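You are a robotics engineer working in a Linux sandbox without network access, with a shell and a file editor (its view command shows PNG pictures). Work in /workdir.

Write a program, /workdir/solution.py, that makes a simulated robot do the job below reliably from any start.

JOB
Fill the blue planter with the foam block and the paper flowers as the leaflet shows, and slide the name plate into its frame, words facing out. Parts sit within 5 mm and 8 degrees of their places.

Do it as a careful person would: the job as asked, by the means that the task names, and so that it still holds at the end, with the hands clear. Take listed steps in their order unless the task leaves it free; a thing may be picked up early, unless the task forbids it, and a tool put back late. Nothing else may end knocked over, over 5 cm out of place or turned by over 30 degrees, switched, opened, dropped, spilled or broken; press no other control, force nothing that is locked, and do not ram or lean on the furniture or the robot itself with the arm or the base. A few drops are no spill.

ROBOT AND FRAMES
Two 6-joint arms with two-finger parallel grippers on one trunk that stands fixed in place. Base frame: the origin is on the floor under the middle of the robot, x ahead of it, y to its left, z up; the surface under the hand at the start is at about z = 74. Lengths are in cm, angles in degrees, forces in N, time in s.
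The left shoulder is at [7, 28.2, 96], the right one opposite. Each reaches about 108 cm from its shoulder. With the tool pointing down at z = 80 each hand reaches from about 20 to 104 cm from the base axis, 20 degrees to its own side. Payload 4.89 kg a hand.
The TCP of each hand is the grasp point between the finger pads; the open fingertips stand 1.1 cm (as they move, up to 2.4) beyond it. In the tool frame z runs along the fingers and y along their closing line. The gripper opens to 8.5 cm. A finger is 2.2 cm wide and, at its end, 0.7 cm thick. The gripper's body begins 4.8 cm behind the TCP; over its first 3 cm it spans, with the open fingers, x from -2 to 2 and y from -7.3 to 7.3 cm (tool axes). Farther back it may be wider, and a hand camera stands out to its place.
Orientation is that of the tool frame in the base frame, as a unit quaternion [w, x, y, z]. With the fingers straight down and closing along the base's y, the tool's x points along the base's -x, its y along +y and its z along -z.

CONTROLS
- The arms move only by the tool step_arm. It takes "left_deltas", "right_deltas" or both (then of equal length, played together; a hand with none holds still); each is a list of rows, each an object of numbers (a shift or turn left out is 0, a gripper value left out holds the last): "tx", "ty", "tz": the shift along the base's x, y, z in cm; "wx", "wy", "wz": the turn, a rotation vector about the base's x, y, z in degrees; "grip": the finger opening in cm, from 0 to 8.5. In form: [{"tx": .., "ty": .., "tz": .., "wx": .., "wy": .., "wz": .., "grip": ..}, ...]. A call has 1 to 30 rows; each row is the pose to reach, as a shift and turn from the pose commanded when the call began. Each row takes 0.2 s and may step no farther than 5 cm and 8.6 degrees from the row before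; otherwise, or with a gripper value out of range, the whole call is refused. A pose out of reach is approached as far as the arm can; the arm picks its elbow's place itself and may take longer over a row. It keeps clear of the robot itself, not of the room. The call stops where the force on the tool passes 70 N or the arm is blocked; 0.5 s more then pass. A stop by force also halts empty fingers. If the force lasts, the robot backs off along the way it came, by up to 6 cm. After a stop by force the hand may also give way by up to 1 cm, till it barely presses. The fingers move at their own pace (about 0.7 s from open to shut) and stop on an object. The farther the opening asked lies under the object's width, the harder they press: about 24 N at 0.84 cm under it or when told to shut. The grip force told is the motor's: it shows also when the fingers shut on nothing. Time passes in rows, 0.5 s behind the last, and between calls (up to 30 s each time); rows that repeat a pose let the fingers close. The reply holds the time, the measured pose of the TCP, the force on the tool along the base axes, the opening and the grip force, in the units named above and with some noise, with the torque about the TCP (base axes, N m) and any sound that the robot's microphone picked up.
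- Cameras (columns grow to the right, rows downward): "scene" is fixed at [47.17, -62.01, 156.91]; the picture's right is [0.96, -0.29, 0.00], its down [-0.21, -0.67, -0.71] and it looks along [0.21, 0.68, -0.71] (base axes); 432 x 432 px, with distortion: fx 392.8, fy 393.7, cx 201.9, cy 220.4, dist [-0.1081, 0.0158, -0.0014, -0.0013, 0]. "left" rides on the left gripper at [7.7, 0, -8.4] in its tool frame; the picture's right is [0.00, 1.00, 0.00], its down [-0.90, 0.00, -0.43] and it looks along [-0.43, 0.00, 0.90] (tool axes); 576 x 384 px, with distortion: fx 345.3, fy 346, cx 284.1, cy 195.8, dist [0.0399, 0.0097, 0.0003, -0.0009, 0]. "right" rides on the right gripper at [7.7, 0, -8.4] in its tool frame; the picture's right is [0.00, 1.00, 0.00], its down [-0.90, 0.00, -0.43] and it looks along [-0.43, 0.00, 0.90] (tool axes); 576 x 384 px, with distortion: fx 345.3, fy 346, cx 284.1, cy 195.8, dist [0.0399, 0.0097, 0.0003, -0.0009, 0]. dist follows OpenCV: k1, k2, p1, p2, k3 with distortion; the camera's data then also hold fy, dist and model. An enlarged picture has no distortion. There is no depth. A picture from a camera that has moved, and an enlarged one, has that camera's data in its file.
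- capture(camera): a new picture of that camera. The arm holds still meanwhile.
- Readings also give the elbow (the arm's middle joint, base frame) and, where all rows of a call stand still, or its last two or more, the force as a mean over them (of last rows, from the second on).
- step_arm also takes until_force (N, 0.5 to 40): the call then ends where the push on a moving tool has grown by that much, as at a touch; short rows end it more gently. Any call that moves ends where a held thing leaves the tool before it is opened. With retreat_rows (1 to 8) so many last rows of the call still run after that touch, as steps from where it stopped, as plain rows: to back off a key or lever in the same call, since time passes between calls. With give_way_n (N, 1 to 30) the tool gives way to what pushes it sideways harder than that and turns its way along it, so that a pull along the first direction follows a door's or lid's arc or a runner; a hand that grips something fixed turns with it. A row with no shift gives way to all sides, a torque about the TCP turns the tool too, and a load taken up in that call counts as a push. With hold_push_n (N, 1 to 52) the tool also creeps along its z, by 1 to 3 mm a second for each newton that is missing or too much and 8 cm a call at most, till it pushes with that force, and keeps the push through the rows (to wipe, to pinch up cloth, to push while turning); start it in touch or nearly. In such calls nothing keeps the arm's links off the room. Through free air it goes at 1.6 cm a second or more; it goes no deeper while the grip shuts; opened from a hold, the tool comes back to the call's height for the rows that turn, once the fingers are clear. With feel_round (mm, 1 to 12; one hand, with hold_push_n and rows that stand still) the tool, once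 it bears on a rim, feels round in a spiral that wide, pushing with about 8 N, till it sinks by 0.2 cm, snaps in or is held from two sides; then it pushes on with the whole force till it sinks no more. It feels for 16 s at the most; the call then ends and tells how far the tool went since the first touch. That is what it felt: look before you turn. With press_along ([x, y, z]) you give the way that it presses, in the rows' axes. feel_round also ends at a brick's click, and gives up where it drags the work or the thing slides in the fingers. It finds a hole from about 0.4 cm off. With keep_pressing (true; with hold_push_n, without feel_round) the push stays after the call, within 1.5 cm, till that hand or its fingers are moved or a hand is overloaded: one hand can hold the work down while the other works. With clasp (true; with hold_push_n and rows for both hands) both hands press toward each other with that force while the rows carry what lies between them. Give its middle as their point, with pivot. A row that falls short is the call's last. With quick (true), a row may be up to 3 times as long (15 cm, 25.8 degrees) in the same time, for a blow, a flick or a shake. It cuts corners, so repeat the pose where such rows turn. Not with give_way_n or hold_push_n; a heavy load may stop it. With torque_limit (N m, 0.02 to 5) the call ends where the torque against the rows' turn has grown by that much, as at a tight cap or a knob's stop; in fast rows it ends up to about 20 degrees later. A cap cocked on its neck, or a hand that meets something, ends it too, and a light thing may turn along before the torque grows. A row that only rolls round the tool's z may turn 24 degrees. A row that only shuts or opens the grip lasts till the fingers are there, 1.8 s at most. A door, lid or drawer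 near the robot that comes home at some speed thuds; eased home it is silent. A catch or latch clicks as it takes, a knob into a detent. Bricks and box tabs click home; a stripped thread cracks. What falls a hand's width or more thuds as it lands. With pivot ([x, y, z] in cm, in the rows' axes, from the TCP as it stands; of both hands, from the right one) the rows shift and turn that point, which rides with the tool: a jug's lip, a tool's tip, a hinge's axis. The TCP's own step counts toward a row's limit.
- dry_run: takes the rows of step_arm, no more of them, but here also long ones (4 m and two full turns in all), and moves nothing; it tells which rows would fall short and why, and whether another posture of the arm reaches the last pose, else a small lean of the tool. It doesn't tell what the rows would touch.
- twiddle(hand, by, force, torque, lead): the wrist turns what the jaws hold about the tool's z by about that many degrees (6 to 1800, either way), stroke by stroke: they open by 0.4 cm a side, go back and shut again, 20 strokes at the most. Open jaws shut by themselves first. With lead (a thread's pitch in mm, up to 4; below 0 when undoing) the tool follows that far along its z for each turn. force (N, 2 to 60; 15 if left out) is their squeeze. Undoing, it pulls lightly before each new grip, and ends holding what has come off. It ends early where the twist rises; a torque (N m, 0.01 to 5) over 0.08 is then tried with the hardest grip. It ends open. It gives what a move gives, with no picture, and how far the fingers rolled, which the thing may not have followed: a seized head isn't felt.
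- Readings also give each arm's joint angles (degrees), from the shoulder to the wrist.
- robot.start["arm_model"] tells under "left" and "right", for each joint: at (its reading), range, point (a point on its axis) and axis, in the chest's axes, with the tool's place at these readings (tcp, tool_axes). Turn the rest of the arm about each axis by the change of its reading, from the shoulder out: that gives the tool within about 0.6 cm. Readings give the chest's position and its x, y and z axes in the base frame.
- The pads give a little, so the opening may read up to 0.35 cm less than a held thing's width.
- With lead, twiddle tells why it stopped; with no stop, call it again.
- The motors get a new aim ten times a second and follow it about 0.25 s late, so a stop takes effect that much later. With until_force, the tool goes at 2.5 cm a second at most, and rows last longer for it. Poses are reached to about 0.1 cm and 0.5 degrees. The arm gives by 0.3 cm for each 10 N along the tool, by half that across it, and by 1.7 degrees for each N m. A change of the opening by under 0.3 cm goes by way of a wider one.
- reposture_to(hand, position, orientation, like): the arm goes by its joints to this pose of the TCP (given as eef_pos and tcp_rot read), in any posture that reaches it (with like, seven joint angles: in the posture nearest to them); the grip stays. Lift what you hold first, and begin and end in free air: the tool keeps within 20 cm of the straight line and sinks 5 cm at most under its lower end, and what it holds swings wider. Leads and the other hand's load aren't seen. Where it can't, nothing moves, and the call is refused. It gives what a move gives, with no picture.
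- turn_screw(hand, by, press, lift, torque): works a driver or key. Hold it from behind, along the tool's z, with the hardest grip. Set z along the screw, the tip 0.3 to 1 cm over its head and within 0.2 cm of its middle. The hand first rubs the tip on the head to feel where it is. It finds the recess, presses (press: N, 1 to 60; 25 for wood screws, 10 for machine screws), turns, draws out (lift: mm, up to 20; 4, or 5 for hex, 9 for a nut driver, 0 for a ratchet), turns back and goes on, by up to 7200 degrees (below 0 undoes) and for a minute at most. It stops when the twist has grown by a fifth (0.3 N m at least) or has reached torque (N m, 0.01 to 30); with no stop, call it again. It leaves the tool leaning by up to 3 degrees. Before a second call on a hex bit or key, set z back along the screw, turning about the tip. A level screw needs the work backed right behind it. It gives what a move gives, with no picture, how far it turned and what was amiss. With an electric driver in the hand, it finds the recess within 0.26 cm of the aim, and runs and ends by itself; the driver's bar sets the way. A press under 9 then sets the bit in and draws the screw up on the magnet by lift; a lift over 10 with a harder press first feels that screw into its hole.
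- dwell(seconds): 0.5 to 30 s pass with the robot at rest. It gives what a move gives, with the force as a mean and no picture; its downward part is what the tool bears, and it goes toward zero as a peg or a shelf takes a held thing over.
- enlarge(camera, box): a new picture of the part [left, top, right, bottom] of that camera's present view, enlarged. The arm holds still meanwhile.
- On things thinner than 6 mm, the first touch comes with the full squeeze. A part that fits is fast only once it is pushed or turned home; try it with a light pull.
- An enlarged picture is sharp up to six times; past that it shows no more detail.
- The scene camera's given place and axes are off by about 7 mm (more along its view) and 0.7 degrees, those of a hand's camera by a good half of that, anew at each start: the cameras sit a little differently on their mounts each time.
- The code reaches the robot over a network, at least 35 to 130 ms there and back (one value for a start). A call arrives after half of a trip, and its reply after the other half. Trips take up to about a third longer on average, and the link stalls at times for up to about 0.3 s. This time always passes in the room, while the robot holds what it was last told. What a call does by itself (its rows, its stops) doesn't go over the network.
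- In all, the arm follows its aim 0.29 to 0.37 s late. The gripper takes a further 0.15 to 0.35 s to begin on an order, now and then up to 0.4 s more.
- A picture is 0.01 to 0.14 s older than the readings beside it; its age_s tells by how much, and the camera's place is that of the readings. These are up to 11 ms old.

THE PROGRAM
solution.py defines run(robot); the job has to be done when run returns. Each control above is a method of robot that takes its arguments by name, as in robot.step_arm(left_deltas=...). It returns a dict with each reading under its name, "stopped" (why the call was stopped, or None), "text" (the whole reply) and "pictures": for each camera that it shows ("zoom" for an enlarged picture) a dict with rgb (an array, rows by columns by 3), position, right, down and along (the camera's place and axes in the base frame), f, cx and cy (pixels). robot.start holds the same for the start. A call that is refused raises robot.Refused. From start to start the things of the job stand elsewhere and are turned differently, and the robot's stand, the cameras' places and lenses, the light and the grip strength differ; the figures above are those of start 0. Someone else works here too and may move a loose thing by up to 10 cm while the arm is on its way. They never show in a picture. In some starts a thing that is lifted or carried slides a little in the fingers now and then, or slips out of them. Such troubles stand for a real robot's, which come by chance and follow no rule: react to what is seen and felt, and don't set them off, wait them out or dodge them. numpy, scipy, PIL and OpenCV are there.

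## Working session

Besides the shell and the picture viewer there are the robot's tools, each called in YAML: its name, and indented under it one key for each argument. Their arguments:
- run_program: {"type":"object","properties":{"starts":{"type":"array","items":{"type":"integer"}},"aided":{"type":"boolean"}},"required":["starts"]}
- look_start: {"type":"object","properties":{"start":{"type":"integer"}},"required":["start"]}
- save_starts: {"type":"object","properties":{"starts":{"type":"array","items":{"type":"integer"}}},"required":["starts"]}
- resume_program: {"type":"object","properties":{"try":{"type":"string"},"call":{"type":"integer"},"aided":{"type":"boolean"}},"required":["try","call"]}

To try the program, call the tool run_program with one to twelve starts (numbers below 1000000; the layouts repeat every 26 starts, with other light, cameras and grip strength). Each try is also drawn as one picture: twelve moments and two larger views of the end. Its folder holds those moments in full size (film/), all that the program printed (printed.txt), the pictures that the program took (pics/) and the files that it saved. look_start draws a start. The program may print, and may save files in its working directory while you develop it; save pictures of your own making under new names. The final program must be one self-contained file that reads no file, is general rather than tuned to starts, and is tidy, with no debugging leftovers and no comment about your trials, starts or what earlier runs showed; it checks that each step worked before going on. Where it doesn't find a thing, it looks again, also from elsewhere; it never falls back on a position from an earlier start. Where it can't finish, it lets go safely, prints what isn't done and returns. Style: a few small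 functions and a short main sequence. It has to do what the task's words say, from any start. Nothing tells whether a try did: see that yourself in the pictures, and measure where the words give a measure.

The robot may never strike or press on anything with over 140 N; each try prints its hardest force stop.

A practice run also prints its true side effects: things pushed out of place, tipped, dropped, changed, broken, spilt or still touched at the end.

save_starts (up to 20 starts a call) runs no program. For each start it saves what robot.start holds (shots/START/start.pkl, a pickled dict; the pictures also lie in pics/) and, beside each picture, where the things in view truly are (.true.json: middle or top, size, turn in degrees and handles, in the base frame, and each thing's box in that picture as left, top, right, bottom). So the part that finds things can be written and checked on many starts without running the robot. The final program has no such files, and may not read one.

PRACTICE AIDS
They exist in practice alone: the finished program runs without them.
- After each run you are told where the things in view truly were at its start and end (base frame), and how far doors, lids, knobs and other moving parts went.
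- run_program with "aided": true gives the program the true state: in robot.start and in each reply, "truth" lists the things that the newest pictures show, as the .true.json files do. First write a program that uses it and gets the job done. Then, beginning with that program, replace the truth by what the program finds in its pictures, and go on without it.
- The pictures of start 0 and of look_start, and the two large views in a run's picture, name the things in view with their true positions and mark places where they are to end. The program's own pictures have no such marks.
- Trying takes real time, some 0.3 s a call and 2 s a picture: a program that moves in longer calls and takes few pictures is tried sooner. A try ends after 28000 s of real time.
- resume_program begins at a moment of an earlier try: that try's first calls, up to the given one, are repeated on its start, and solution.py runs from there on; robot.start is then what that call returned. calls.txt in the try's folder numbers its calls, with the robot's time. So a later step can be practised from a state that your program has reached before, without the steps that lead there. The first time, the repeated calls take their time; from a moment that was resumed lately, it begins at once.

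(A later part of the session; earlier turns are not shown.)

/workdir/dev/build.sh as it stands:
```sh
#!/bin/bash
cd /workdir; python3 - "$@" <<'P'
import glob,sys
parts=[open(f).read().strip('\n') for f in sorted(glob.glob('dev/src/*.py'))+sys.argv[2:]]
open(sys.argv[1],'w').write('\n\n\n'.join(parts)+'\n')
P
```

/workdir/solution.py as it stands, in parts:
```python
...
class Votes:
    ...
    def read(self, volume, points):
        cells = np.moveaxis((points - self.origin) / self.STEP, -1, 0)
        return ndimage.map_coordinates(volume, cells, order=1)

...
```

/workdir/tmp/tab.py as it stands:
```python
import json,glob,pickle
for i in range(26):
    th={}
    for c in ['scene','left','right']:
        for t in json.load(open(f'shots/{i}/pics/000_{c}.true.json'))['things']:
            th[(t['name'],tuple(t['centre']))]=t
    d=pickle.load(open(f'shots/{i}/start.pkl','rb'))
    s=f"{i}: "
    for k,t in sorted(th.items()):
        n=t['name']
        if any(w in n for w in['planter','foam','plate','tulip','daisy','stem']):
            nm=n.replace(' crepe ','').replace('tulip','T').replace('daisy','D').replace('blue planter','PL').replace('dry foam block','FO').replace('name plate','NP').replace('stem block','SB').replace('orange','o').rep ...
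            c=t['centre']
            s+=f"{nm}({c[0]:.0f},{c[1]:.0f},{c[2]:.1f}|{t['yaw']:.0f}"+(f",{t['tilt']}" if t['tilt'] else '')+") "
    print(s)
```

```bash
cd /workdir && cat dev/src/80_handling* dev/src/90_steps*; cat dev/rec.py
```

```text
# ---------------------------------------------------------------- picking up and putting down

APPROACH, LEAST_ROOM = 8.0, 0.42
ANY_SLANT = (55, 70, 85, 100, 115, 130)


@dataclass
class Grasps:
    """Ways to take a part at one place."""
    poses: np.ndarray       # of the tool, in the part's frame
    costs: np.ndarray
    widths: tuple           # the least and the most that the fingers may find there
    opening: float


@dataclass
class Move:
    """How a part is to be taken and where it is to be let go."""
    cost: float
    hand: str
    part: object
    start: np.ndarray       # the part's pose, or one that looks the same
    goal: np.ndarray
    grasp: np.ndarray
    widths: tuple
    opening: float


def hand_costs(rig, hand, poses, opening, obstacles, slack=0):
    """How awkward it is for the hand to come straight in to each of the poses."""
    other = rig.balls(OTHER[hand], parking(OTHER[hand]))
    room = np.where(arm_balls(hand, shift(APPROACH * Z) @ poses)[1], 3.0, -9.0)
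    for back in (0, 1.5, 3.5, APPROACH):
        fit_so_far = room >= LEAST_ROOM
        more = rig.room(hand, poses[fit_so_far] @ shift(-back * Z), opening, obstacles, other, slack=slack)
        room[fit_so_far] = np.minimum(room[fit_so_far], more)
    across = np.maximum(-SIDE[hand] * at(poses)[..., 1], 0)
    cost = 1.5 * np.maximum(1.5 - room, 0) + 0.04 * across + 0.002 * abs(wrist_roll(hand, poses))
    return np.where(room >= LEAST_ROOM, cost, np.inf)


def plan_move(rig, part, starts, grasps, goals, start_costs=0, goal_costs=0, slack=0):
    """The best move of the part to one of the goals, or None. The goals may differ from grasp to grasp."""
    obstacles, moves = rig.obstacles([part]), []
    goals = np.broadcast_to(goals, (len(goals), *grasps.poses.shape))
    for hand in SIDE:
        begin = hand_costs(rig, hand, starts[:, None] @ grasps.poses, grasps.opening, obstacles, slack)
        usable = np.isfinite(begin.min(0))
        if usable.any():
            poses, ends = grasps.poses[usable], goals[:, usable]
            begin = begin[:, usable] + np.reshape(start_costs, (-1, 1))
            end = hand_costs(rig, hand, ends @ poses, grasps.opening, obstacles) + np.reshape(goal_costs, (-1, 1))
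            total = begin.min(0) + end.min(0) + grasps.costs[usable]
            best = total.argmin()
            moves.append(Move(total[best], hand, part, starts[begin[:, best].argmin()],
                              ends[end[:, best].argmin(), best], poses[best], grasps.widths, grasps.opening))
    return min((move for move in moves if move.cost < np.inf), key=lambda move: move.cost, default=None)


def plan_box(rig, box, goal, depth):
    """The move of a box that is gripped from above, so deep and as near its middle as can be."""
    width, offsets = box.size[1], np.repeat([0, -0.15, 0.15, -0.3, 0.3], 2) * box.size[0]
    poses = frame(np.outer(offsets, X) + Z * (finger_reach(width) - depth), -Z, X) @ spin(Z, [0, 180] * 5)
    for spare in (1.7, 0.9):
        grasps = Grasps(poses, 0.5 * abs(offsets), (width, width), min(width + spare, WIDE_OPEN))
        if move := plan_move(rig, box, box.pose[None], grasps, goal[None, None]):
            return move
    raise Trouble(f"the {box} cannot be reached")


def flower_grasps(flower, slants, rolls, handle, spare):
    """Grasps at a handle, or else as high on the bare stem as leaves and petals allow."""
    along, *widths = handle or (None, 2 * STEM_RADIUS, 2 * STEM_RADIUS)
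    places, radii = np.array(flower.species.girth)[:, 1:]
    own, opening = moved(inverse(flower.pose), flower.balls()), widths[1] + spare
    poses, costs = [], []
    for slant, depth, roll in product(slants, (0.3, 0.6, 1.0) if handle else (0, 0.15, 0.3, 0.5), rolls):
        cos, sin = np.cos(np.radians(slant)), np.sin(np.radians(slant))
        place = along if handle else np.min(places - (1.35 + radii * abs(cos)) / sin)
        way = -(cos * Z + sin * X)
        pose = frame(place * Z + (depth - finger_reach(opening)) * way, way, -Z) @ spin(Z, roll)
        body = moved(pose, gripper_balls(opening)[-7:])[:, None]
        if np.min(length(own[:, :3] - body[..., :3]) - own[:, 3] - body[..., 3]) > 0:
            poses.append(pose)
            costs.append(-4 * depth - 0.5 * place)
    return Grasps(np.array(poses), np.array(costs), widths, opening)


def spun(flower):
    """Poses that look the same as the flower's, and how far their x axes are turned from the top."""
    sides = np.arange(-180, 180, 10)
    return frame(at(flower.pose), axis(flower.pose, 2), Z + 0.01 * X) @ spin(Z, sides), abs(sides)


def plan_flower(rig, flower, grasps, goals, goal_costs, slack=0):
    starts, sides = spun(flower)
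    return plan_move(rig, flower, starts, grasps, goals, 0.02 * sides, goal_costs, slack)


def pick_up(rig, move, free=None):
    """Takes the part; with free, its pose is first corrected in these ways by a look from close by."""
    hand, part = move.hand, move.part
    note("pick", part, hand, round(move.cost, 2), "tool z", axis(move.start @ move.grasp, 2), "grasp", at(move.grasp), axis(move.grasp, 2))
    part.pose = move.start
    rig.park(OTHER[hand])
    rig.grip(hand, move.opening)
    rig.go(hand, part.pose @ move.grasp @ shift(-APPROACH * Z))
    if free is not None and not measure(part, [rig.picture(hand, part.balls()[:, :3])], free):
        raise Trouble(f"the {part} is no longer where it was")
    grasp = part.pose @ move.grasp
    rig.slide(hand, grasp @ shift(-APPROACH * Z))
    rig.slide(hand, grasp @ shift(-Z), 0.5, until_force=4)
    if not rig.slide(hand, grasp, 0.2, until_force=4):
        rig.slide(hand, shift(0.2 * Z) @ rig.aim[hand])
    if length(at(grasp) - at(rig.pose(hand))) < 0.5:
        rig.grip(hand, 0)
        note("gap", rig.gap(hand), at(rig.pose(hand)) - at(grasp))
        if max(move.widths[0] - 0.5, 0.1) < rig.gap(hand) < move.widths[1] + 0.4:
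            rig.held[hand] = part
            part.pose = rig.pose(hand) @ inverse(move.grasp)
            rig.slide(hand, shift(APPROACH * Z) @ rig.aim[hand], 0.6)
            return
    let_go(rig, hand, move.opening)
    raise Trouble(f"the fingers did not get the {part}")


def let_go(rig, hand, opening):
    rig.grip(hand, opening)
    rig.slide(hand, rig.aim[hand] @ shift(-APPROACH * Z), 0.6)


def bring(rig, hand, pose):
    """Carries the held part to this pose."""
    rig.go(hand, pose @ rig.hold(hand))


def set_down(rig, move):
    """Lowers the held part to the move's goal, or until it stands on something, and lets go."""
    bring(rig, move.hand, shift(APPROACH * Z) @ move.goal)
    goal = move.goal @ rig.hold(move.hand)
    if rig.slide(move.hand, shift(Z) @ goal, 0.5, until_force=4):
        rig.slide(move.hand, goal, 0.2, until_force=4)
    let_go(rig, move.hand, move.opening)


def ease_through(rig, hand, stops, force):
    """Leads the held part slowly through these poses; backs out and tells so if it meets a force."""
    hold, start = rig.hold(hand), rig.aim[hand]
    stops = [start, *(stops @ hold)]
    poses = np.concatenate([[*line(a, b, 0.3), b] for a, b in zip(stops[:-1], stops[1:])])
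    done = rig.follow(hand, poses, until_force=force)
    note("ease", done, len(poses), at(rig.pose(hand)) - at(stops[-1]), rig.reading[f"{hand}_wrist_force"])
    if done or length(at(rig.pose(hand)) - at(stops[-1])) < 0.25:
        return True
    rig.slide(hand, shift(Z * (at(start) - at(rig.aim[hand]))[2]) @ rig.aim[hand], 0.4)
    return False


def press(rig, part, spot, way_down):
    """Pushes the part down at this spot with shut fingers."""
    ways = -heading(*grid(np.arange(0, 360, 30), [89, 70, 50]).reshape(-1, 2).T)
    poses = (frame(spot + Z - finger_reach(0) * ways, ways, X)[:, None] @ spin(Z, [0, 90, 180, 270])).reshape(-1, 4, 4)
    costs = {hand: hand_costs(rig, hand, poses, 0, rig.obstacles([part])) + 0.05 * angle(axis(poses, 2), -Z) for hand in SIDE}
    hand = min(costs, key=lambda h: costs[h].min())
    if costs[hand].min() == np.inf:
        raise Trouble(f"the {part} cannot be pushed home")
    pose = poses[costs[hand].argmin()]
    rig.park(OTHER[hand])
    rig.grip(hand, 0)
    rig.go(hand, pose @ shift(-APPROACH * Z))
    rig.slide(hand, pose, 0.5, until_force=4)
    rig.slide(hand, shift(-Z * (way_down + 1.3)) @ pose, 0.15, until_force=4)
    rig.slide(hand, pose)
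    rig.slide(hand, pose @ shift(-APPROACH * Z))
# ---------------------------------------------------------------- the steps of the job

# Ways in for the boxes: for the leading bottom corner, its shift from home along x and y and
# its height over the rim, then the tilts about x and y. Each box feels for two walls in turn.
PLATE_WAY_IN = [(-0.35, -0.3, 0.7, 0, 0), (-0.35, -0.3, -0.3, 0, 0), (-0.35, 0.15, -0.3, 0, 0),
                (-0.35, 0.13, -0.9, 0, 4.3), (0.16, 0.13, -0.9, 0, 4.3), (0.12, 0.12, -1.0, 0, 0),
                (0.12, 0.1, -2.6, 0, 0)]
FOAM_WAY_IN = [(-0.4, -0.4, 0.7, -8, 2.2), (-0.4, -0.4, -0.4, -8, 2.2), (0.25, -0.4, -0.4, -8, 2.2),
               (0.18, -0.4, -0.4, -8, 0), (0.18, 0.25, -0.4, -8, 0), (0.17, 0.17, -0.5, 0, 0),
               (0.17, 0.17, -2.1, 0, 0)]
RIM = grid([-11, 11], [-3.2, 3.2], [0]).reshape(-1, 3)


def way_in(box, home, steps):
    """The box's poses on its way in, in the planter's frame."""
    corner, steps = box.size * [0.5, 0.5, -1], np.array(steps, float)
    places = steps[:, :3] + (at(home) + corner) * [1, 1, 0]
    return shift(places) @ turn(np.c_[steps[:, 3:], np.zeros(len(steps))]) @ shift(-corner)


def follow_planter(rig, pictures):
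    """Measures the planter again, and searches for it if it is not where it was."""
    planter, contents = rig.scene.planter, [p for p in rig.scene.contents() if p not in rig.held.values()]
    before = planter.pose
    found = measure(planter, pictures, ON_TABLE)
    if not found:
        hand = next(hand for hand in SIDE if hand not in rig.held)
        pictures = overview(rig, hand, 0 * Z)
        planter.pose = find_planter(Votes(pictures, rig.table), pictures)
    for part in contents:
        part.pose = planter.pose @ inverse(before) @ part.pose
    return found


def free_places(rig, flower):
    """Poses in which the flower could lie and be taken for planting, and their costs."""
    scene = rig.scene
    obstacles = cKDTree(np.vstack([scene.points([flower]), scene.bouquet()]))
    rest = frame(np.zeros(3), heading(np.arange(0, 360, 20), flower.species.slope), Z)
    poses = (shift(scene.ground[::37] + 0.5 * Z)[:, None] @ rest).reshape(-1, 4, 4)
    balls = moved(inverse(flower.pose), flower.balls())[::2]
    centres = carry(poses, balls[:, :3])
    room = np.minimum(obstacles.query(centres, distance_upper_bound=6)[0] - balls[:, 3], 4).min(1)
    over_table = cKDTree(scene.ground[:, :2]).query(centres[..., :2])[0].max(1) < 0.5
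    costs = 0.05 * length(at(poses) - at(scene.planter.pose) + 12 * X) - room
    costs[~over_table | (room < 0.8)] = np.inf
    best = np.argsort(costs)[:600]
    grasp = flower_grasps(flower, [59], [0], None, 1.4).poses[1]
    costs = costs[best] + np.min([hand_costs(rig, hand, poses[best] @ grasp, 2, obstacles) for hand in SIDE], 0)
    order = np.argsort(costs)[:120:3]
    return poses[best[order]], costs[order]


def lay_aside(rig, flowers):
    """Lays one of the flowers, or else one that lies close to them, on a free part of the table."""
    crowd = cKDTree(np.vstack([flower.skin() for flower in flowers]))
    near = [f for f in rig.scene.loose if f not in flowers and crowd.query(f.skin())[0].min() < 2.5]
    for slack, flower in product((0, 0.7), sorted(flowers + near, key=lambda f: is_covered(rig.scene, f))):
        goals, costs = free_places(rig, flower)
        for spare, handle in product((1.4, 0.7), (None, *flower.species.handles)):
            grasps = flower_grasps(flower, ANY_SLANT, (0, 180), handle, spare)
            if move := plan_flower(rig, flower, grasps, goals[:, None], costs, slack):
                pick_up(rig, move, SIDEWAYS)
                return set_down(rig, move)
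    raise Trouble(f"the {flowers[0]} cannot be reached")


def is_covered(scene, flower):
    """Whether another flower lies on this one."""
    own = flower.balls()
    for other in (other.balls() for other in scene.loose if other is not flower):
        offsets = other[:, None, :3] - own[:, :3]
        touching = length(offsets) < other[:, None, 3] + own[:, 3] + 0.3
        if touching.any() and unit(offsets[touching].sum(0))[2] > 0.4:
            return True
    return False


def is_in_the_way(rig, flower):
    """Whether the flower lies on a box, or will be out of reach once the planter is full."""
    scene = rig.scene
    for box, margin in ((scene.planter, 0.8 if scene.faces_away() else -0.3), (scene.foam, -0.3)):
        outline = Box(box.name, box.size + 2 * margin * (X + Y), box.pose)
        if length(outline.outside(flower.skin())[:, :2]).min() == 0:
            return True
    obstacles = cKDTree(np.vstack([scene.clutter, scene.bouquet()]))
    grasps = flower_grasps(flower, ANY_SLANT, (0, 180), None, 0.7)
    poses = spun(flower)[0][:, None] @ grasps.poses
    return all(hand_costs(rig, hand, poses, grasps.opening, obstacles).min() == np.inf for hand in SIDE)


def make_room(rig):
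    for _ in PLAN:
        flowers = [flower for flower in rig.scene.loose if is_in_the_way(rig, flower)]
        if not flowers:
            return
        lay_aside(rig, flowers)


def turn_planter(rig):
    """Turns the planter round, so that its front can be reached."""
    planter = rig.scene.planter
    move = plan_box(rig, planter, planter.pose @ spin(Z, 180), 2.2)
    pick_up(rig, move, ON_TABLE)
    set_down(rig, move)


def fit_box(rig, box, home, steps, marks, waiting):
    """Puts the plate or the foam into the planter. The other hand watches how it is held."""
    planter, stops = rig.scene.planter, way_in(box, home, steps)
    move = plan_box(rig, box, planter.pose @ stops[-1], 1.3)
    pick_up(rig, move, ON_TABLE if box.name == "foam" else None)
    hand = move.hand
    for _ in range(5):
        bring(rig, hand, planter.pose @ shift(waiting) @ home)
        targets = np.vstack([carry(box.pose, marks), carry(planter.pose, RIM)])
        ways = heading(azimuth(-axis(planter.pose, 1)) + np.array([-40, 40]), 40)
        watcher = rig.face(targets, ways, 30, [planter], clear_of=planter.pose @ stops[-1] @ rig.hold(hand))
        pictures = [rig.picture(watcher, targets), rig.picture(hand)]
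        if not follow_planter(rig, pictures):
            continue
        if not measure(box, [rig.picture(watcher, carry(box.pose, marks))], BETWEEN_PADS):
            raise Trouble(f"the {box} is not to be seen in the fingers")
        rig.slide(hand, planter.pose @ shift(2 * Z) @ stops[0] @ rig.hold(hand))
        rig.slide(hand, planter.pose @ stops[0] @ rig.hold(hand), 0.5)
        if ease_through(rig, hand, planter.pose @ stops[1:], 6):
            let_go(rig, hand, move.opening)
            box.pose = planter.pose @ home
            pictures = [rig.picture(watcher, carry(planter.pose, RIM)), rig.picture(hand)]
            follow_planter(rig, pictures)
            return measure(box, pictures + [rig.picture(watcher, carry(box.pose, marks))], np.ones(6) if box.name == "foam" else BETWEEN_PADS)
    raise Trouble(f"the {box} does not go in")


def fit_plate(rig):
    scene = rig.scene
    near_side = either_way(scene.plate.pose, lambda pose: axis(pose, 1)[0])
    if not any(see_plate(rig, pose) for pose in (near_side, near_side @ spin(Z, 180), scene.planter.pose @ PLATE_HOME)):
        raise Trouble("the name plate is not to be seen")
    if not scene.plate_is_home():
        fit_box(rig, scene.plate, PLATE_HOME, PLATE_WAY_IN, PRINT, [0, -3, 7])
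    if not scene.plate_is_home():
        raise Trouble("the name plate does not sit in its frame")


def fit_foam(rig):
    scene = rig.scene
    fit_box(rig, scene.foam, FOAM_HOME, FOAM_WAY_IN, HOLES, [0, -8, 9])
    if not scene.foam_is_home():
        raise Trouble("the foam block does not sit in the planter")


def plan_planting(rig, flower, index):
    sides = np.arange(-40, 41, 10)
    for spare in (1.4, 0.7):
        grasps = flower_grasps(flower, (45, 52, 59, 66), [0], None, spare)
        lowest = carry(grasps.poses, gripper_balls(grasps.opening)[:13, :3])[..., 2].min(1)
        lifts = np.maximum(HOLE_DEPTH + 0.5 - lowest, 0.3)
        goals = rig.scene.home(index) @ spin(Z, sides)[:, None] @ shift(np.outer(lifts, Z))
        if move := plan_flower(rig, flower, grasps, goals, 0.03 * abs(sides)):
            return move


def plant(rig, move, index):
    """Sticks the flower into its hole. The other hand watches the stem from the side."""
    scene, hand, flower = rig.scene, move.hand, move.part
    end = inverse(scene.home(index)) @ move.goal
    above = shift(Z * (HOLE_DEPTH + 0.6 - at(end)[2])) @ end
    pick_up(rig, move, SIDEWAYS)
    for _ in range(6):
        rig.go(hand, shift(Z) @ scene.home(index) @ end @ move.grasp @ shift(-APPROACH * Z))
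        hole = at(scene.home(index)) + HOLE_DEPTH * Z
        targets = np.vstack([hole, flower.point(np.array([0, 1.5, flower.species.head[0]]))])
        ways = heading(azimuth(axis(flower.pose, 0)) + np.array([-90, 90]), 32)
        watcher = rig.face(targets, ways, 28, [scene.foam], clear_of=scene.home(index) @ end @ rig.hold(hand))
        pictures = [rig.picture(watcher, targets), rig.picture(hand, targets[:2])]
        if not follow_planter(rig, pictures + [rig.picture(watcher)]):
            continue
        measure(scene.foam, pictures, np.array([1, 1, 0, 0, 0, 0]), (0.4, 0.2))
        if not measure(flower, pictures, ANY_WAY):
            raise Trouble(f"the {flower} is not to be seen in the fingers")
        rig.slide(hand, scene.home(index) @ shift(Z) @ above @ rig.hold(hand), 0.7)
        rig.slide(hand, scene.home(index) @ above @ rig.hold(hand), 0.4)
        if ease_through(rig, hand, scene.home(index) @ end[None], 3):
            break
    else:
        raise Trouble(f"the {flower} does not go in")
    let_go(rig, hand, move.opening)
    flower.pose = scene.home(index)
    targets = flower.point(np.array([HOLE_DEPTH, flower.species.head[0]]))
    seen = measure(flower, [rig.picture(watcher, targets), rig.picture(hand, targets)], ANY_WAY)
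    note("height", scene.height_in(flower, index))
    if not seen or scene.height_in(flower, index) > HOLE_DEPTH:
        raise Trouble(f"the {flower} does not stand in its hole")
    scene.loose.remove(flower)
    scene.planted[index] = flower


def plant_all(rig, species):
    scene = rig.scene
    while holes := [i for i, (kind, _, _) in enumerate(PLAN) if kind is species and i not in scene.planted]:
        pairs = [(flower, i) for i in holes for flower in scene.loose if flower.colour == PLAN[i][1]]
        pairs = [pair for pair in pairs if not is_covered(scene, pair[0])] or pairs
        if not pairs:
            raise Trouble(f"a {PLAN[holes[0]][1]} {species.name} is not to be seen")
        for flower, index in pairs:
            if move := plan_planting(rig, flower, index):
                plant(rig, move, index)
                break
        else:
            lay_aside(rig, [flower for flower, _ in pairs])


def work(rig):
    """Does the steps that are still open, in the leaflet's order."""
    scene = rig.scene
    make_room(rig)
    if scene.faces_away():
        turn_planter(rig)
    if not scene.plate_is_home():
        fit_plate(rig)
    if not scene.foam_is_home():
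        fit_foam(rig)
    plant_all(rig, TULIP)
    plant_all(rig, DAISY)


def run(robot):
    rig = Rig(robot)
    for hand in SIDE:
        rig.slide(hand, frame([*at(rig.pose(hand))[:2], HIGH], -Z, -X))
    rig.park("left")
    for number in range(3):
        try:
            survey(rig, number)
            note("undone", rig.scene.undone())
            if not rig.scene.undone():
                break
            work(rig)
        except Trouble as trouble:
            note("TROUBLE", trouble)
            print(trouble)
            if rig.held:
                return
    for hand in SIDE:
        rig.park(hand)
import pickle, time
LOG = []
def note(*a):
    with np.printoptions(precision=2, suppress=True, linewidth=200):
        LOG.append(f"[{STATE['n']}] " + " ".join(str(x) for x in a))
    open("log.txt", "w").write("\n".join(LOG) + "\n")
STATE = {"n": 0}
class Recorder:
    def __init__(self, robot):
        self.robot, self.start, self.Refused, self.calls = robot, robot.start, robot.Refused, []
        pickle.dump(robot.start, open("start.pkl", "wb"))
    def __getattr__(self, name):
        def call(**k):
            r = getattr(self.robot, name)(**k)
            STATE["n"] += 1
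            c = dict(r); c["pictures"] = {n: {a: b for a, b in p.items() if a != "rgb"} for n, p in r.get("pictures", {}).items()}
            self.calls.append((name, k, c))
            extra = [l for l in r["text"].split("\n") if not l.startswith(("left_", "right_", "chest", "time")) and "joints allow" not in l]
            if name == "step_arm" and (r["stopped"] or extra): note("  robot:", r["stopped"], str(extra)[:300])
            return r
        return call
_run = run
def run(robot):
    rec = Recorder(robot); t = time.process_time()
    try:
        _run(rec)
    finally:
        note("cpu", round(time.process_time() - t), "robot time", rec.calls[-1][2].get("time"))
        pickle.dump(rec.calls, open("calls.pkl", "wb"))
```

```bash
cd /workdir && dev/build.sh solution.py dev/rec.py && python3 -c "import ast;ast.parse(open('solution.py').read())" && cat dev/off.py && cat dev/calls.py && python3 tmp/tab.py | head -40
```

```text
import sys,glob; sys.path.insert(0,'/workdir/dev')
for f in sorted(glob.glob('/workdir/dev/src/*.py')): exec(compile(open(f).read(),f,'exec'))
from util import *
from mont import mont
import time
def load(run,cams=None,files=None):
    cams=cams or {h:Camera() for h in SIDE}; P=[]
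    for f in files or sorted(glob.glob(f'{run}/pics/*.png')):
        h=f[:-4].split('_')[-1]
        if h not in SIDE or '/000_' in f: continue
        d=pic(f); T=frame(d['position'],d['along'],d['right'])@inverse(CAMERA); b=gripper_balls(8.5); b[:,:3]=carry(T,b[:,:3])
        p=Picture(d,cams[h],b); p.hand=h; p.name=f; P.append(p)
    for h in SIDE:
        if cams[h].gains is None: cams[h].balance([p for p in P if p.hand==h])
    return P,cams
PAL=np.array([(0,0,0),(90,90,90),(255,255,170),(255,255,255),(40,90,140),(0,170,0),(255,120,0),(200,130,255),(0,0,255),(0,130,255),(0,150,170),(0,255,255),(200,0,140)],'u1')
def note(*a): print(*a)
def recorded(run):
    C=pickle.load(open(run+'/calls.pkl','rb')); files=[f for f in sorted(glob.glob(run+'/pics/*.png'),key=lambda f:int(f.split('/')[-1].split('_')[0])) if '/000_' not in f]; it=iter(files)
    for n,k,r in C:
        for p in r['pictures'].values(): p['file']=next(it)
    return C
def rgb(p):
    if 'rgb' not in p: p['rgb']=np.ascontiguousarray(cv2.imread(p['file'])[...,::-1])
    return p
class End(Exception): pass
class Replay:
    Refused=ValueError
    def __init__(s,run,stop=None): s.start=pickle.load(open(run+'/start.pkl','rb')); s.C=recorded(run); s.n=0; s.stop=stop or len(s.C)
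    def __getattr__(s,name):
        def call(**k):
            if s.n>=s.stop: raise End()
            n,k0,r=s.C[s.n]; s.n+=1
            if n!=name: raise End(f'diverged at {s.n}')
            for p in r['pictures'].values(): rgb(p)
            return r
        return call
def replay(run,stop=None):
    """runs the try's own program on its recorded replies; gives its globals and the frames where it ended"""
    import traceback
    src=open(run+'/solution.py').read(); src=src[:src.index('import pickle, time\nLOG')]; G={'note':lambda *a:0,'pickle':type('P',(),{'dump':staticmethod(lambda *a:0)}),'open':lambda *a:0,'__name__':'__main__'}
    exec(compile(src,'sol','exec'),G)
    try: G['run'](Replay(run,stop)); return G,{}
    except Exception as e:
        fr={f.f_code.co_name:f.f_locals for f,_ in traceback.walk_tb(e.__traceback__)}; print('ended:',repr(e),list(fr)); return G,fr
def pictures(run,cams,a=0,b=None):
    st=pickle.load(open(run+'/start.pkl','rb')); P=[]
    for i,(n,k,r) in enumerate(recorded(run),1):
        if 'left_eef_pos' in r: st=r
        if r['pictures'] and i>=a and (b is None or i<=b):
            h=k['camera']; A=Arms(type('R',(),{'start':st})); p=Picture(rgb(list(r['pictures'].values())[0]),cams[h],A.balls(h)[:len(gripper_balls(0))]); p.hand=h; p.n=i; P.append(p)
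    return P
def surveyed(run):
    cams={h:Camera() for h in SIDE}; P=pictures(run,cams,0,70)[:18]
    for h in SIDE: cams[h].balance([p for p in P[:12] if p.hand==h])
    foam=find_foam(Votes(P[:12],74.),P,5.2); foam,cn,rms=calibrate(list(cams.values()),P,foam)
    return cams,P,Scene(P,at(foam)[2]-5.2)

DEBUG=True
def old_surveyed(st):
    P,cams=load(f'runs/008_start{st}')
    foam=find_foam(Votes(P,74.),P,5.2); foam,cn,rms=calibrate(list(cams.values()),P,foam)
    print('foam z',at(foam)[2],rms); return cams,P,Scene(P,at(foam)[2]-5.2)
def judge(S,T):
    out=[]
    for t in T:
        if 'crepe' in t['name']:
            c=np.array(t['centre']); sp=TULIP if 'tulip' in t['name'] else DAISY
            fs=[f for f in S.flowers() if f.species is sp and f.colour==t['name'].split()[0]]
            if not fs: out.append(t['name']+' MISSING'); continue
            d=min(length(f.point(9 if sp is TULIP else 3.65)-c) for f in fs); out.append(f"{t['name'][0]}{sp.name[0]} {d:.2f}")
    return out
import pickle,sys,numpy as np
C=pickle.load(open(sys.argv[1]+'/calls.pkl','rb')); a,b=int(sys.argv[2]),int(sys.argv[3])
for i,(n,k,r) in list(enumerate(C,1))[(a-1 if a>0 else a):(b if b else None)]:
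    if n!='step_arm': print(i,n,k); continue
    h='left' if 'left_deltas' in k else 'right'; R=k[h+'_deltas']
    print(i,h,len(R),[round(v,2) for v in R[-1].values()],{a:b for a,b in k.items() if 'deltas' not in a} or '','->',r[h+'_eef_pos'],'gap',r[h+'_finger_gap'],'F',r[h+'_wrist_force'],(r['stopped'] or '')[:40],*([r[h+'_joint angles'],r[h+'_tcp_rot']] if len(sys.argv)>4 else []))
0: PL(73,4,76.3|-90) FO(64,8,76.6|-80) NP(60,-18,76.9|-90) oT(54,21,75.2|-33,84) pD(60,-27,75.2|25,73) vT(87,23,75.2|-166,84) rT(80,36,75.2|11,84) SB(71,27,76.2|-90) SB(75,-20,75.7|-90) wD(80,-33,75.2|-125,73) wD(86,-25,75.2|73,73) yT(85,13,75.2|-157,84) 
1: PL(61,-9,76.3|-77) FO(46,-7,76.6|107) NP(48,-32,76.9|-111) oT(48,14,75.2|-41,84) pD(72,-15,75.2|-123,73) vT(50,8,75.2|-7,84) rT(74,15,75.2|-172,84) SB(61,17,76.2|-90) SB(67,-32,75.7|-102) wD(75,-39,75.2|-175,73) wD(75,-1,75.2|-19,73) yT(69,22,75.2|-157,84) 
2: PL(70,-9,76.3|57) FO(55,-16,76.6|95) NP(55,-34,76.9|-90) oT(58,-4,75.2|9,84) pD(84,-38,75.2|-47,73) vT(60,20,75.2|104,84) rT(78,7,75.2|19,84) SB(66,12,76.2|-90) SB(70,-35,75.7|-90) wD(53,-43,75.2|-78,73) wD(82,-49,75.2|98,73) yT(48,0,75.0|128,83) 
3: PL(73,-6,76.3|-90) FO(63,-7,76.6|96) NP(58,-28,76.9|-95) oT(56,14,75.2|155,84) pD(86,-26,75.2|-11,73) vT(86,16,75.2|-12,84) rT(90,17,75.4|-145,87) SB(71,17,76.2|-90) wD(67,-44,75.2|-121,73) wD(90,-44,75.2|76,73) yT(79,-13,75.2|-15,84) 
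4: PL(78,2,76.3|-89) FO(68,2,76.6|-98) NP(59,-18,76.9|-91) oT(90,30,75.2|131,84) pD(72,-32,75.2|7,73) vT(90,23,75.2|-57,84) rT(72,16,75.4|-56,87) SB(76,27,76.2|-90) wD(82,-32,75.2|-127,73) wD(88,-5,75.2|8,73) yT(78,36,75.2|94,84) 
5: PL(74,-9,76.3|91) FO(65,-8,76.6|-93) NP(63,-29,76.9|-109) oT(66,8,75.2|79,84) pD(92,-44,75.2|167,73) vT(93,16,75.2|-33,84) rT(93,12,76.6|47,98) SB(80,-30,75.7|-90) wD(70,-43,75.2|85,73) wD(88,-17,75.2|84,73) yT(86,-2,75.2|-26,84) 
6: PL(70,-8,76.3|102) FO(54,-16,76.6|-82) NP(60,-34,76.9|-90) oT(79,8,75.2|-165,84) pD(66,-44,75.2|-143,73) vT(58,1,75.2|8,84) rT(85,12,75.2|-172,84) SB(71,12,76.2|-90) SB(75,-35,75.7|-90) wD(85,-21,75.2|71,73) wD(86,-40,75.2|-76,73) yT(60,19,75.0|-29,83) 
7: PL(73,-1,76.3|-88) FO(62,1,76.6|-77) NP(63,-20,76.9|-111) oT(86,-4,75.2|7,84) pD(62,-32,75.2|-60,73) vT(87,11,75.2|125,84) rT(62,17,75.2|-141,84) SB(77,24,76.2|-84) SB(80,-25,75.7|-90) wD(92,-21,75.2|-149,73) wD(97,-29,75.2|-75,73) yT(66,27,75.2|-156,84) 
8: PL(78,-12,76.3|-94) FO(67,-14,76.6|-97) NP(67,-33,76.9|-88) oT(73,3,75.2|-92,84) pD(97,-42,75.2|-6,73) vT(85,18,75.2|-88,84) rT(88,1,75.2|-169,84) SB(80,-35,75.7|-90) wD(66,-44,75.2|70,73) wD(87,-20,75.2|-10,73) yT(59,0,75.2|177,84) 
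9: PL(70,-9,76.3|83) FO(49,-16,76.6|-92) NP(59,-32,76.9|-89) oT(78,14,75.2|-159,84) pD(60,-49,75.2|-150,73) vT(75,6,75.2|-164,84) rT(52,16,75.2|-21,84) SB(66,12,76.2|-90) SB(70,-35,75.7|-90) wD(48,-35,75.2|152,73) wD(57,-10,75.2|115,73) yT(71,22,75.2|-79,84) 
10: PL(73,2,76.3|-92) FO(56,8,76.6|97) NP(61,-12,76.9|-66) oT(59,28,75.2|178,84) pD(87,-26,75.2|18,73) vT(88,19,75.2|-40,84) rT(90,21,76.6|56,97) SB(71,27,76.2|-90) SB(75,-20,75.7|-90) wD(59,-24,75.2|109,73) wD(65,5,75.2|-5,73) yT(91,10,75.2|-32,84) 
11: PL(67,-15,76.3|-87) FO(56,-16,76.6|-79) NP(56,-38,76.9|-59) oT(78,-18,75.2|-147,84) pD(79,-42,75.2|135,73) vT(81,8,75.4|31,87) rT(79,0,75.2|33,84) SB(66,12,76.2|-90) SB(71,-36,75.7|-91) wD(72,-46,75.2|-46,73) wD(76,-23,75.2|108,73) yT(53,5,75.2|-135,84) 
12: PL(77,-9,76.3|-39) FO(59,-7,76.6|-86) NP(57,-24,76.9|-73) oT(84,23,75.0|8,83) pD(86,-29,75.2|-96,73) vT(81,15,75.2|-13,84) rT(60,14,75.2|9,84) SB(73,-28,75.7|-96) wD(59,-39,75.2|-70,73) wD(81,-37,75.2|-57,73) yT(70,11,80.3|4,125) 
13: PL(70,-7,76.3|-74) FO(57,-5,76.6|90) NP(56,-24,76.9|-101) oT(82,11,75.2|-172,84) pD(65,-43,75.2|-170,73) vT(78,3,75.2|-179,84) rT(65,5,80.5|-144,119) SB(70,17,76.2|-90) SB(75,-30,75.7|-90) wD(83,-16,75.2|-15,73) wD(95,-30,75.2|-51,73) yT(82,-0,75.2|7,84) 
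14: PL(68,-8,76.3|-104) FO(50,-8,76.6|-92) NP(53,-26,76.9|-84) oT(55,10,75.2|90,84) pD(58,-16,75.2|-104,73) vT(41,-5,75.2|-8,84) rT(75,17,75.2|168,84) SB(65,-30,75.7|-90) SB(65,20,76.2|-90) wD(65,-43,75.2|-112,73) wD(78,-29,75.2|-28,73) yT(74,18,76.6|-174,97) 
15: PL(62,-4,76.3|-95) FO(52,-8,76.6|97) NP(46,-31,76.9|-107) oT(44,14,75.1|136,83) pD(77,-40,75.2|-15,73) vT(74,-9,75.2|16,84) rT(45,24,75.1|-47,84) SB(61,17,76.2|-90) SB(65,-30,75.7|-90) wD(74,5,75.2|-123,73) wD(76,-26,75.2|-6,73) yT(60,26,75.2|106,84) 
16: PL(78,6,76.3|-92) FO(65,2,76.6|69) NP(66,-20,76.9|-116) oT(90,27,75.2|159,84) pD(64,-34,75.2|-170,73) vT(88,2,75.2|161,84) rT(63,24,75.2|-1,84) SB(71,27,76.2|-83) wD(90,-16,75.2|-177,73) wD(94,-32,75.2|-136,73) yT(95,10,75.2|-24,84) 
17: PL(73,-6,76.3|-90) FO(62,-2,76.6|-73) NP(60,-28,76.9|-90) oT(81,15,75.2|2,84) pD(85,-18,75.2|-165,73) vT(82,25,75.0|40,83) rT(69,4,80.5|64,119) SB(71,17,76.2|-90) SB(75,-30,75.7|-90) wD(65,-40,75.2|59,73) wD(85,3,75.2|-94,73) yT(53,19,75.2|-173,84) 
18: PL(75,11,76.3|-88) FO(63,7,76.6|-95) NP(68,-11,76.9|-106) oT(89,14,75.2|-170,84) pD(90,-13,75.2|-180,73) vT(88,36,75.2|-179,84) rT(62,29,75.2|161,84) SB(76,32,76.2|-90) SB(83,-19,75.7|-81) wD(65,-23,75.2|109,73) wD(84,-1,75.2|72,73) yT(86,11,75.2|-158,84) 
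19: PL(84,-12,76.3|82) FO(65,-12,76.6|-88) NP(63,-33,76.9|-114) oT(57,-14,75.2|-19,84) pD(74,-22,75.2|-74,73) vT(64,13,75.2|-157,84) rT(90,-2,75.2|178,84) wD(63,-47,75.2|156,73) wD(84,-47,75.2|-170,73) yT(83,-19,83.8|-124,180) 
20: PL(66,-6,76.3|-91) FO(56,-4,76.6|-97) NP(54,-32,76.9|-100) oT(71,1,78.8|-1,102) pD(81,-29,75.2|163,73) vT(50,8,75.2|-19,84) rT(79,-4,75.2|-151,84) SB(64,18,76.2|-99) SB(70,-30,75.7|-90) wD(67,-43,75.2|-138,73) wD(80,-18,75.2|-110,73) yT(79,6,75.2|28,84) 
21: PL(83,5,76.3|-76) FO(63,8,76.6|94) NP(64,-13,76.9|-85) oT(89,28,75.2|176,84) pD(65,-29,75.2|-135,73) vT(69,35,75.0|-47,83) rT(78,2,75.2|11,84) wD(91,-21,75.2|-33,73) wD(102,-27,75.2|-102,73) yT(88,-5,79.4|68,111) 
22: PL(85,9,76.3|90) FO(70,9,76.6|94) NP(65,-9,76.9|-51) oT(79,17,80.8|16,122) pD(64,-21,75.2|-113,73) vT(61,29,75.2|180,84) rT(85,39,75.0|0,82) SB(75,32,76.2|-89) SB(80,-15,75.7|-90) wD(80,-27,75.2|93,73) wD(99,-19,75.2|-178,73) yT(91,30,75.2|174,84) 
23: PL(81,1,76.3|-122) FO(65,3,76.6|-88) NP(62,-17,76.9|-92) oT(76,18,76.4|-107,96) pD(69,-30,75.2|-4,73) vT(58,0,75.2|177,84) rT(76,18,75.2|-73,84) SB(75,27,76.2|-89) wD(60,-31,75.2|9,73) wD(100,-24,75.2|-31,73) yT(89,25,75.2|-176,84) 
24: PL(66,-6,76.3|-90) FO(54,-4,76.6|-96) NP(53,-32,76.9|-107) oT(86,-7,75.2|157,84) pD(89,-42,75.2|0,73) vT(81,13,75.2|-32,84) rT(80,-13,75.2|171,84) SB(66,17,76.2|-90) SB(70,-30,75.7|-90) wD(58,-44,75.2|139,73) wD(89,-34,75.2|123,73) yT(60,7,77.8|53,105) 
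25: PL(79,-2,76.3|-88) FO(66,-4,76.6|-114) NP(63,-28,76.9|-89) oT(90,18,75.2|164,84) pD(89,-6,75.2|37,73) vT(58,14,75.2|14,84) rT(65,23,75.2|-21,84) SB(76,20,76.2|-84) SB(80,-25,75.7|-90) wD(70,-32,75.2|177,73) wD(99,-26,75.2|99,73) yT(76,7,79.6|-1,84) 
```

run_program:
  starts: [0,7]

```text
start 0: the program ran to its end; ended at 834 s after 287 calls; force stops 0; side effects: none; picture: runs/013_start0/film.png
truly, at the start (base frame, cm): blue planter middle [73.4, 3.5, 76.3], turned -90.0 degrees; dry foam block middle [63.9, 8.3, 76.6], turned -80.0 degrees; red crepe tulip middle [80.5, 35.8, 75.2], turned 11.0 degrees; yellow crepe tulip middle [84.9, 13.1, 75.2], turned -157.0 degrees; purple crepe tulip middle [86.7, 22.8, 75.2], turned -166.0 degrees; orange crepe tulip middle [54.2, 20.6, 75.2], turned -33.0 degrees; white crepe daisy middle [80.3, -32.9, 75.2], turned -125.0 degrees; pink crepe daisy middle [60.0, -27.0, 75.2], turned 25.0 degrees; white crepe daisy middle [85.5, -24.7, 75.2], turned 73.0 degrees; name plate middle [59.8, -18.5, 76.9], turned -90.0 degrees; slotted block middle [59.8, -18.5, 74.9], turned -90.0 degrees; stem block middle [74.8, -20.0, 75.7], turned -90.0 degrees; stem block middle [70.8, 27.0, 76.2], turned -90.0 degrees; brass bush middle [64.8, -41.0, 74.9], turned -90.0 degrees; black shafted roller middle [75.8, -40.5, 80.8], turned -90.0 degrees; brass bush middle [64.8, -47.0, 74.9], turned -90.0 degrees
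truly, at the end (base frame, cm): blue planter middle [73.8, 3.4, 76.3], turned -90.0 degrees; dry foam block middle [74.2, 3.5, 77.4], turned -90.0 degrees; red crepe tulip middle [75.5, 11.8, 85.8], turned 134.0 degrees; yellow crepe tulip middle [75.4, 6.4, 85.8], turned 76.0 degrees; purple crepe tulip middle [75.6, 1.0, 85.8], turned 153.0 degrees; orange crepe tulip middle [75.4, -4.4, 85.8], turned 90.0 degrees; white crepe daisy middle [80.3, -32.9, 75.2], turned -125.0 degrees; pink crepe daisy middle [60.0, -27.0, 75.2], turned 25.0 degrees; white crepe daisy middle [85.5, -24.7, 75.2], turned 73.0 degrees; name plate middle [70.5, 3.4, 77.6], turned -90.0 degrees; black thumb nut middle [61.8, -57.0, 74.8], turned -90.0 degrees; brass bush middle [64.8, -47.0, 74.9], turned -90.0 degrees; brass bush middle [64.8, -41.0, 74.9], turned -90.0 degrees; black thumb nut middle [61.8, -64.0, 74.8], turned -90.0 degrees
the yellow tulip slipped out of the fingers
the yellow tulip does not stand in its hole
the purple tulip does not stand in its hole

start 7: the program ran to its end; ended at 641 s after 221 calls; force stops 0; side effects: none; picture: runs/013_start7/film.png
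truly, at the start (base frame, cm): blue planter middle [73.2, -1.4, 76.3], turned -88.0 degrees; dry foam block middle [61.8, 1.2, 76.6], turned -77.0 degrees; red crepe tulip middle [62.2, 17.1, 75.2], turned -141.0 degrees; yellow crepe tulip middle [66.0, 26.9, 75.2], turned -156.0 degrees; purple crepe tulip middle [86.6, 11.4, 75.2], turned 125.0 degrees; orange crepe tulip middle [85.7, -4.4, 75.2], turned 7.0 degrees; white crepe daisy middle [91.5, -20.6, 75.2], turned -149.0 degrees; pink crepe daisy middle [62.3, -32.2, 75.2], turned -60.0 degrees; white crepe daisy middle [97.4, -29.1, 75.2], turned -75.0 degrees; name plate middle [63.1, -19.8, 76.9], turned -111.0 degrees; slotted block middle [63.1, -19.8, 74.9], turned -111.0 degrees; stem block middle [79.8, -25.0, 75.7], turned -90.0 degrees; brass bush middle [69.8, -46.0, 74.9], turned -90.0 degrees; black shafted roller middle [80.8, -45.5, 80.8], turned -90.0 degrees; stem block middle [76.8, 24.2, 76.2], turned -84.0 degrees; brass bush middle [69.8, -52.0, 74.9], turned -90.0 degrees
truly, at the end (base frame, cm): blue planter middle [73.3, -1.4, 76.3], turned -88.0 degrees; dry foam block middle [73.6, -1.4, 77.4], turned -88.0 degrees; red crepe tulip middle [74.6, 7.0, 85.8], turned 91.0 degrees; yellow crepe tulip middle [66.0, 26.9, 75.2], turned -156.0 degrees; purple crepe tulip middle [86.6, 11.4, 75.2], turned 125.0 degrees; orange crepe tulip middle [63.4, -43.8, 75.2], turned -29.0 degrees; white crepe daisy middle [91.5, -20.6, 75.2], turned -149.0 degrees; pink crepe daisy middle [62.3, -32.2, 75.2], turned -60.0 degrees; white crepe daisy middle [97.4, -29.1, 75.2], turned -75.0 degrees; name plate middle [70.1, -1.5, 77.6], turned -88.0 degrees; brass bush middle [69.8, -46.0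, 74.9], turned -90.0 degrees; brass bush middle [69.8, -52.0, 74.9], turned -90.0 degrees; black thumb nut middle [66.8, -62.0, 74.8], turned -90.0 degrees
the fingers did not get the foam
the red tulip does not stand in its hole
the red tulip is no longer where it was
```

```bash
cd /workdir && cat runs/013_start0/log.txt | cut -c1-260
```

```text
[50] calibrated [94, 68] 0.01 [63.91  8.37 79.22]
[50] scene 74.02098137789166 planter [73.77  3.56 78.62] -89.95478106408383 foam [63.9   8.37 79.22] [('red tulip', array([80.55, 35.99, 75.2 ])), ('yellow tulip', array([84.88, 13.12, 75.26])), ('purple tulip', array([86.68, 22.68, 75.19])), ('orange tulip', 
[50] undone ['the name plate', 'the foam block', 'a red tulip', 'a yellow tulip', 'a purple tulip', 'a orange tulip', 'a white daisy', 'a pink daisy', 'a white daisy']
[50] pick yellow tulip left -3.65 tool z [-0.02  0.02 -1.  ] grasp [1.85 0.   4.98] [-1.    0.   -0.09]
[53] measure yellow tulip 29 moved [ 0.   -0.02 -0.   -0.15 -0.    0.  ] at [88.4   4.89 74.27]
[57] gap 0.58 [-0.05 -0.08 -0.  ]
[58]   robot: stopped in row 11 (left hand): the held thing left the tool; the commanded pose is now the measured one ['stopped in row 11 (left hand): the held thing left the tool; the commanded pose is now the measured one']
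[58] TROUBLE the yellow tulip slipped out of the fingers
[88] scene 74.02098137789166 planter [73.78  3.58 78.62] -89.93283224554442 foam [63.91  8.38 79.22] [('red tulip', array([80.58, 36.05, 75.19])), ('yellow tulip', array([85.02, 12.61, 75.25])), ('purple tulip', array([86.72, 22.7 , 75.19])), ('orange tulip', 
[88] undone ['the name plate', 'the foam block', 'a red tulip', 'a yellow tulip', 'a purple tulip', 'a orange tulip', 'a white daisy', 'a pink daisy', 'a white daisy']
[88] pick yellow tulip left -3.54 tool z [-0.02  0.02 -1.  ] grasp [1.85 0.   4.98] [-1.    0.   -0.09]
[93] measure yellow tulip 30 moved [ 0.   -0.   -0.   -0.06 -0.   -0.  ] at [88.69  4.45 74.27]
[97] gap 0.54 [-0.1  -0.04  0.  ]
[109] measure plate 102 moved [-0.05 -0.16 -0.12  0.    0.    0.27] at [ 59.84 -18.45  79.  ]
[109] pick plate right 1.94 tool z [ 0.  0. -1.] grasp [0.   0.   1.08] [ 0.  0. -1.]
[117] gap 0.29 [ 0.01 -0.05  0.06]
[122] measure planter 132 moved [-0.04 -0.04  0.    0.    0.    0.06] at [73.74  3.61 78.62]
[123] measure plate 75 moved [-0.01 -0.   -0.37  0.   -0.14  0.  ] at [67.35  3.64 86.51]
[126] ease True 25 [ 0.08 -0.05  0.09] [-0.2, -0.1, 0.1]
[130] measure planter 149 moved [0.06 0.08 0.   0.   0.   0.16] at [73.82  3.56 78.62]
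[131] measure plate 95 moved [-0.05 -0.    0.11 -0.   -1.44 -0.  ] at [70.21  3.59 79.98]
[131] pick foam left 1.34 tool z [ 0.  0. -1.] grasp [0.   0.   0.74] [ 0.  0. -1.]
[136] measure foam 14 moved [ 0.02  0.03  0.    0.    0.   -0.01] at [63.94  8.37 79.22]
[140] gap 5.2 [-0.02  0.01 -0.02]
[146] measure planter 100 moved [ 0.07  0.06  0.    0.    0.   -0.02] at [73.89  3.48 78.62]
[147] measure foam 14 moved [ 0.06  0.    0.1   0.   -0.04  0.  ] at [65.87  3.36 88.89]
[150] ease True 28 [ 0.04  0.05 -0.01] [0.3, 0.1, -1.2]
[154] measure planter 87 moved [ 0.03  0.22  0.    0.    0.   -0.18] at [74.1   3.45 78.62]
[155] measure foam 42 moved [-0.02 -0.03  0.22  0.08  0.06  0.04] at [74.07  3.47 80.04]
[155] pick yellow tulip right -0.69 tool z [ 0.05  0.3  -0.95] grasp [1.69 0.   5.35] [-0.91  0.   -0.41]
[160] measure yellow tulip 48 moved [ 0.    0.02 -0.08  0.2  -0.    0.  ] at [57.05  7.12 74.53]
[164] gap 0.59 [-0.07 -0.15 -0.08]
[172] measure planter 122 moved [-0.13 -0.01  0.    0.    0.   -0.05] at [74.1   3.58 78.62]
[172] measure foam 24 moved [0.12 0.01 0.   0.   0.   0.  ] at [74.07  3.49 80.04]
[172] measure yellow tulip 52 moved [-0.12 -0.05 -0.19 -0.62 -0.47  0.  ] at [68.19  6.22 81.18]
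[175] ease True 13 [0.08 0.04 0.07] [-0.2, 0.1, -0.1]
[179] measure yellow tulip 50 moved [-0.94 -0.04  0.01  1.36  3.56  0.  ] at [76.32  6.23 76.86]
[179] height inf
[179] TROUBLE the yellow tulip does not stand in its hole
[211] scene 74.02098137789166 planter [74.11  3.46 78.62] -90.01449997410909 foam [74.14  3.57 80.02] [('red tulip', array([80.57, 36.02, 75.19])), ('purple tulip', array([86.7 , 22.71, 75.2 ])), ('orange tulip', array([54.31, 20.72, 75.25])), ('white daisy', 
[215] measure plate 133 moved [ 0.01  0.07 -0.1   0.    0.   -0.12] at [70.57  3.45 79.77]
[215] undone ['a red tulip', 'a purple tulip', 'a orange tulip', 'a white daisy', 'a pink daisy', 'a white daisy']
[215] pick orange tulip left 0.24 tool z [ 0.16  0.26 -0.95] grasp [2.01 0.   5.49] [-0.91  0.   -0.41]
[221] measure orange tulip 55 moved [ 0.   -0.01 -0.1  -0.06 -0.   -0.  ] at [59.21 28.33 74.26]
[225] gap 0.61 [ 0.08 -0.01 -0.01]
[233] measure planter 156 moved [ 0.03 -0.04  0.    0.    0.    0.17] at [74.07  3.43 78.62]
[233] measure foam 16 moved [-0.03  0.01  0.    0.    0.   -0.  ] at [74.1   3.57 80.02]
[233] measure orange tulip 55 moved [ 0.08 -0.15  0.27 -1.87 -1.34  0.  ] at [67.97 -4.24 81.73]
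[236] ease True 13 [ 0.07 -0.01 -0.09] [-0.4, -1.5, 1.6]
[240] measure orange tulip 63 moved [-0.03  0.05 -0.24  1.76 -0.08 -0.01] at [75.49 -4.57 76.58]
[240] height -0.2441057457234166
[240] pick red tulip left 0.05 tool z [-0.03  0.31 -0.95] grasp [2.01 0.   5.49] [-0.91  0.   -0.41]
[244] measure red tulip 48 moved [ 0.    0.04  0.09  0.18 -0.    0.  ] at [79.87 44.85 74.28]
[248] gap 0.6 [-0.1  -0.17  0.09]
[255] measure planter 46 moved [0.01 0.03 0.   0.   0.   0.14] at [74.1   3.42 78.62]
[255] measure foam 8 moved [ 0.01  0.05  0.    0.    0.   -0.  ] at [74.18  3.56 80.02]
[255] measure red tulip 62 moved [-0.04 -0.05 -0.03 -0.73 -0.66  0.  ] at [68.11 11.69 81.32]
[258] ease True 13 [-0.04 -0.03  0.  ] [0.3, -0.5, -0.4]
[262] measure red tulip 61 moved [ 0.03  0.03 -0.18  1.12  0.1  -0.01] at [75.38 11.64 76.64]
[262] height -0.17594398459469573
[262] pick purple tulip left 0.87 tool z [ 0.18 -0.29 -0.94] grasp [2.17 0.   5.56] [-0.91  0.   -0.41]
[267] measure purple tulip 46 moved [-0.   -0.07  0.12 -0.35  0.    0.  ] at [87.57 13.92 74.27]
[271] gap 0.59 [ 0.03  0.02 -0.05]
[278] measure planter 84 moved [-0.01 -0.01  0.    0.    0.   -0.16] at [74.1   3.43 78.62]
[278] measure foam 14 moved [ 0.   -0.03  0.    0.    0.   -0.  ] at [74.15  3.56 80.02]
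[278] measure purple tulip 62 moved [ 0.08 -0.13 -0.11 -0.93 -0.36  0.  ] at [67.93  0.94 81.27]
[281] ease True 13 [0.02 0.02 0.01] [0.0, -0.4, -0.3]
[285] measure purple tulip 42 moved [-0.83  0.06 -0.15  1.77  2.47  0.  ] at [76.3   0.82 76.67]
[285] height inf
[285] TROUBLE the purple tulip does not stand in its hole
[287] cpu 47 robot time 834.2
```

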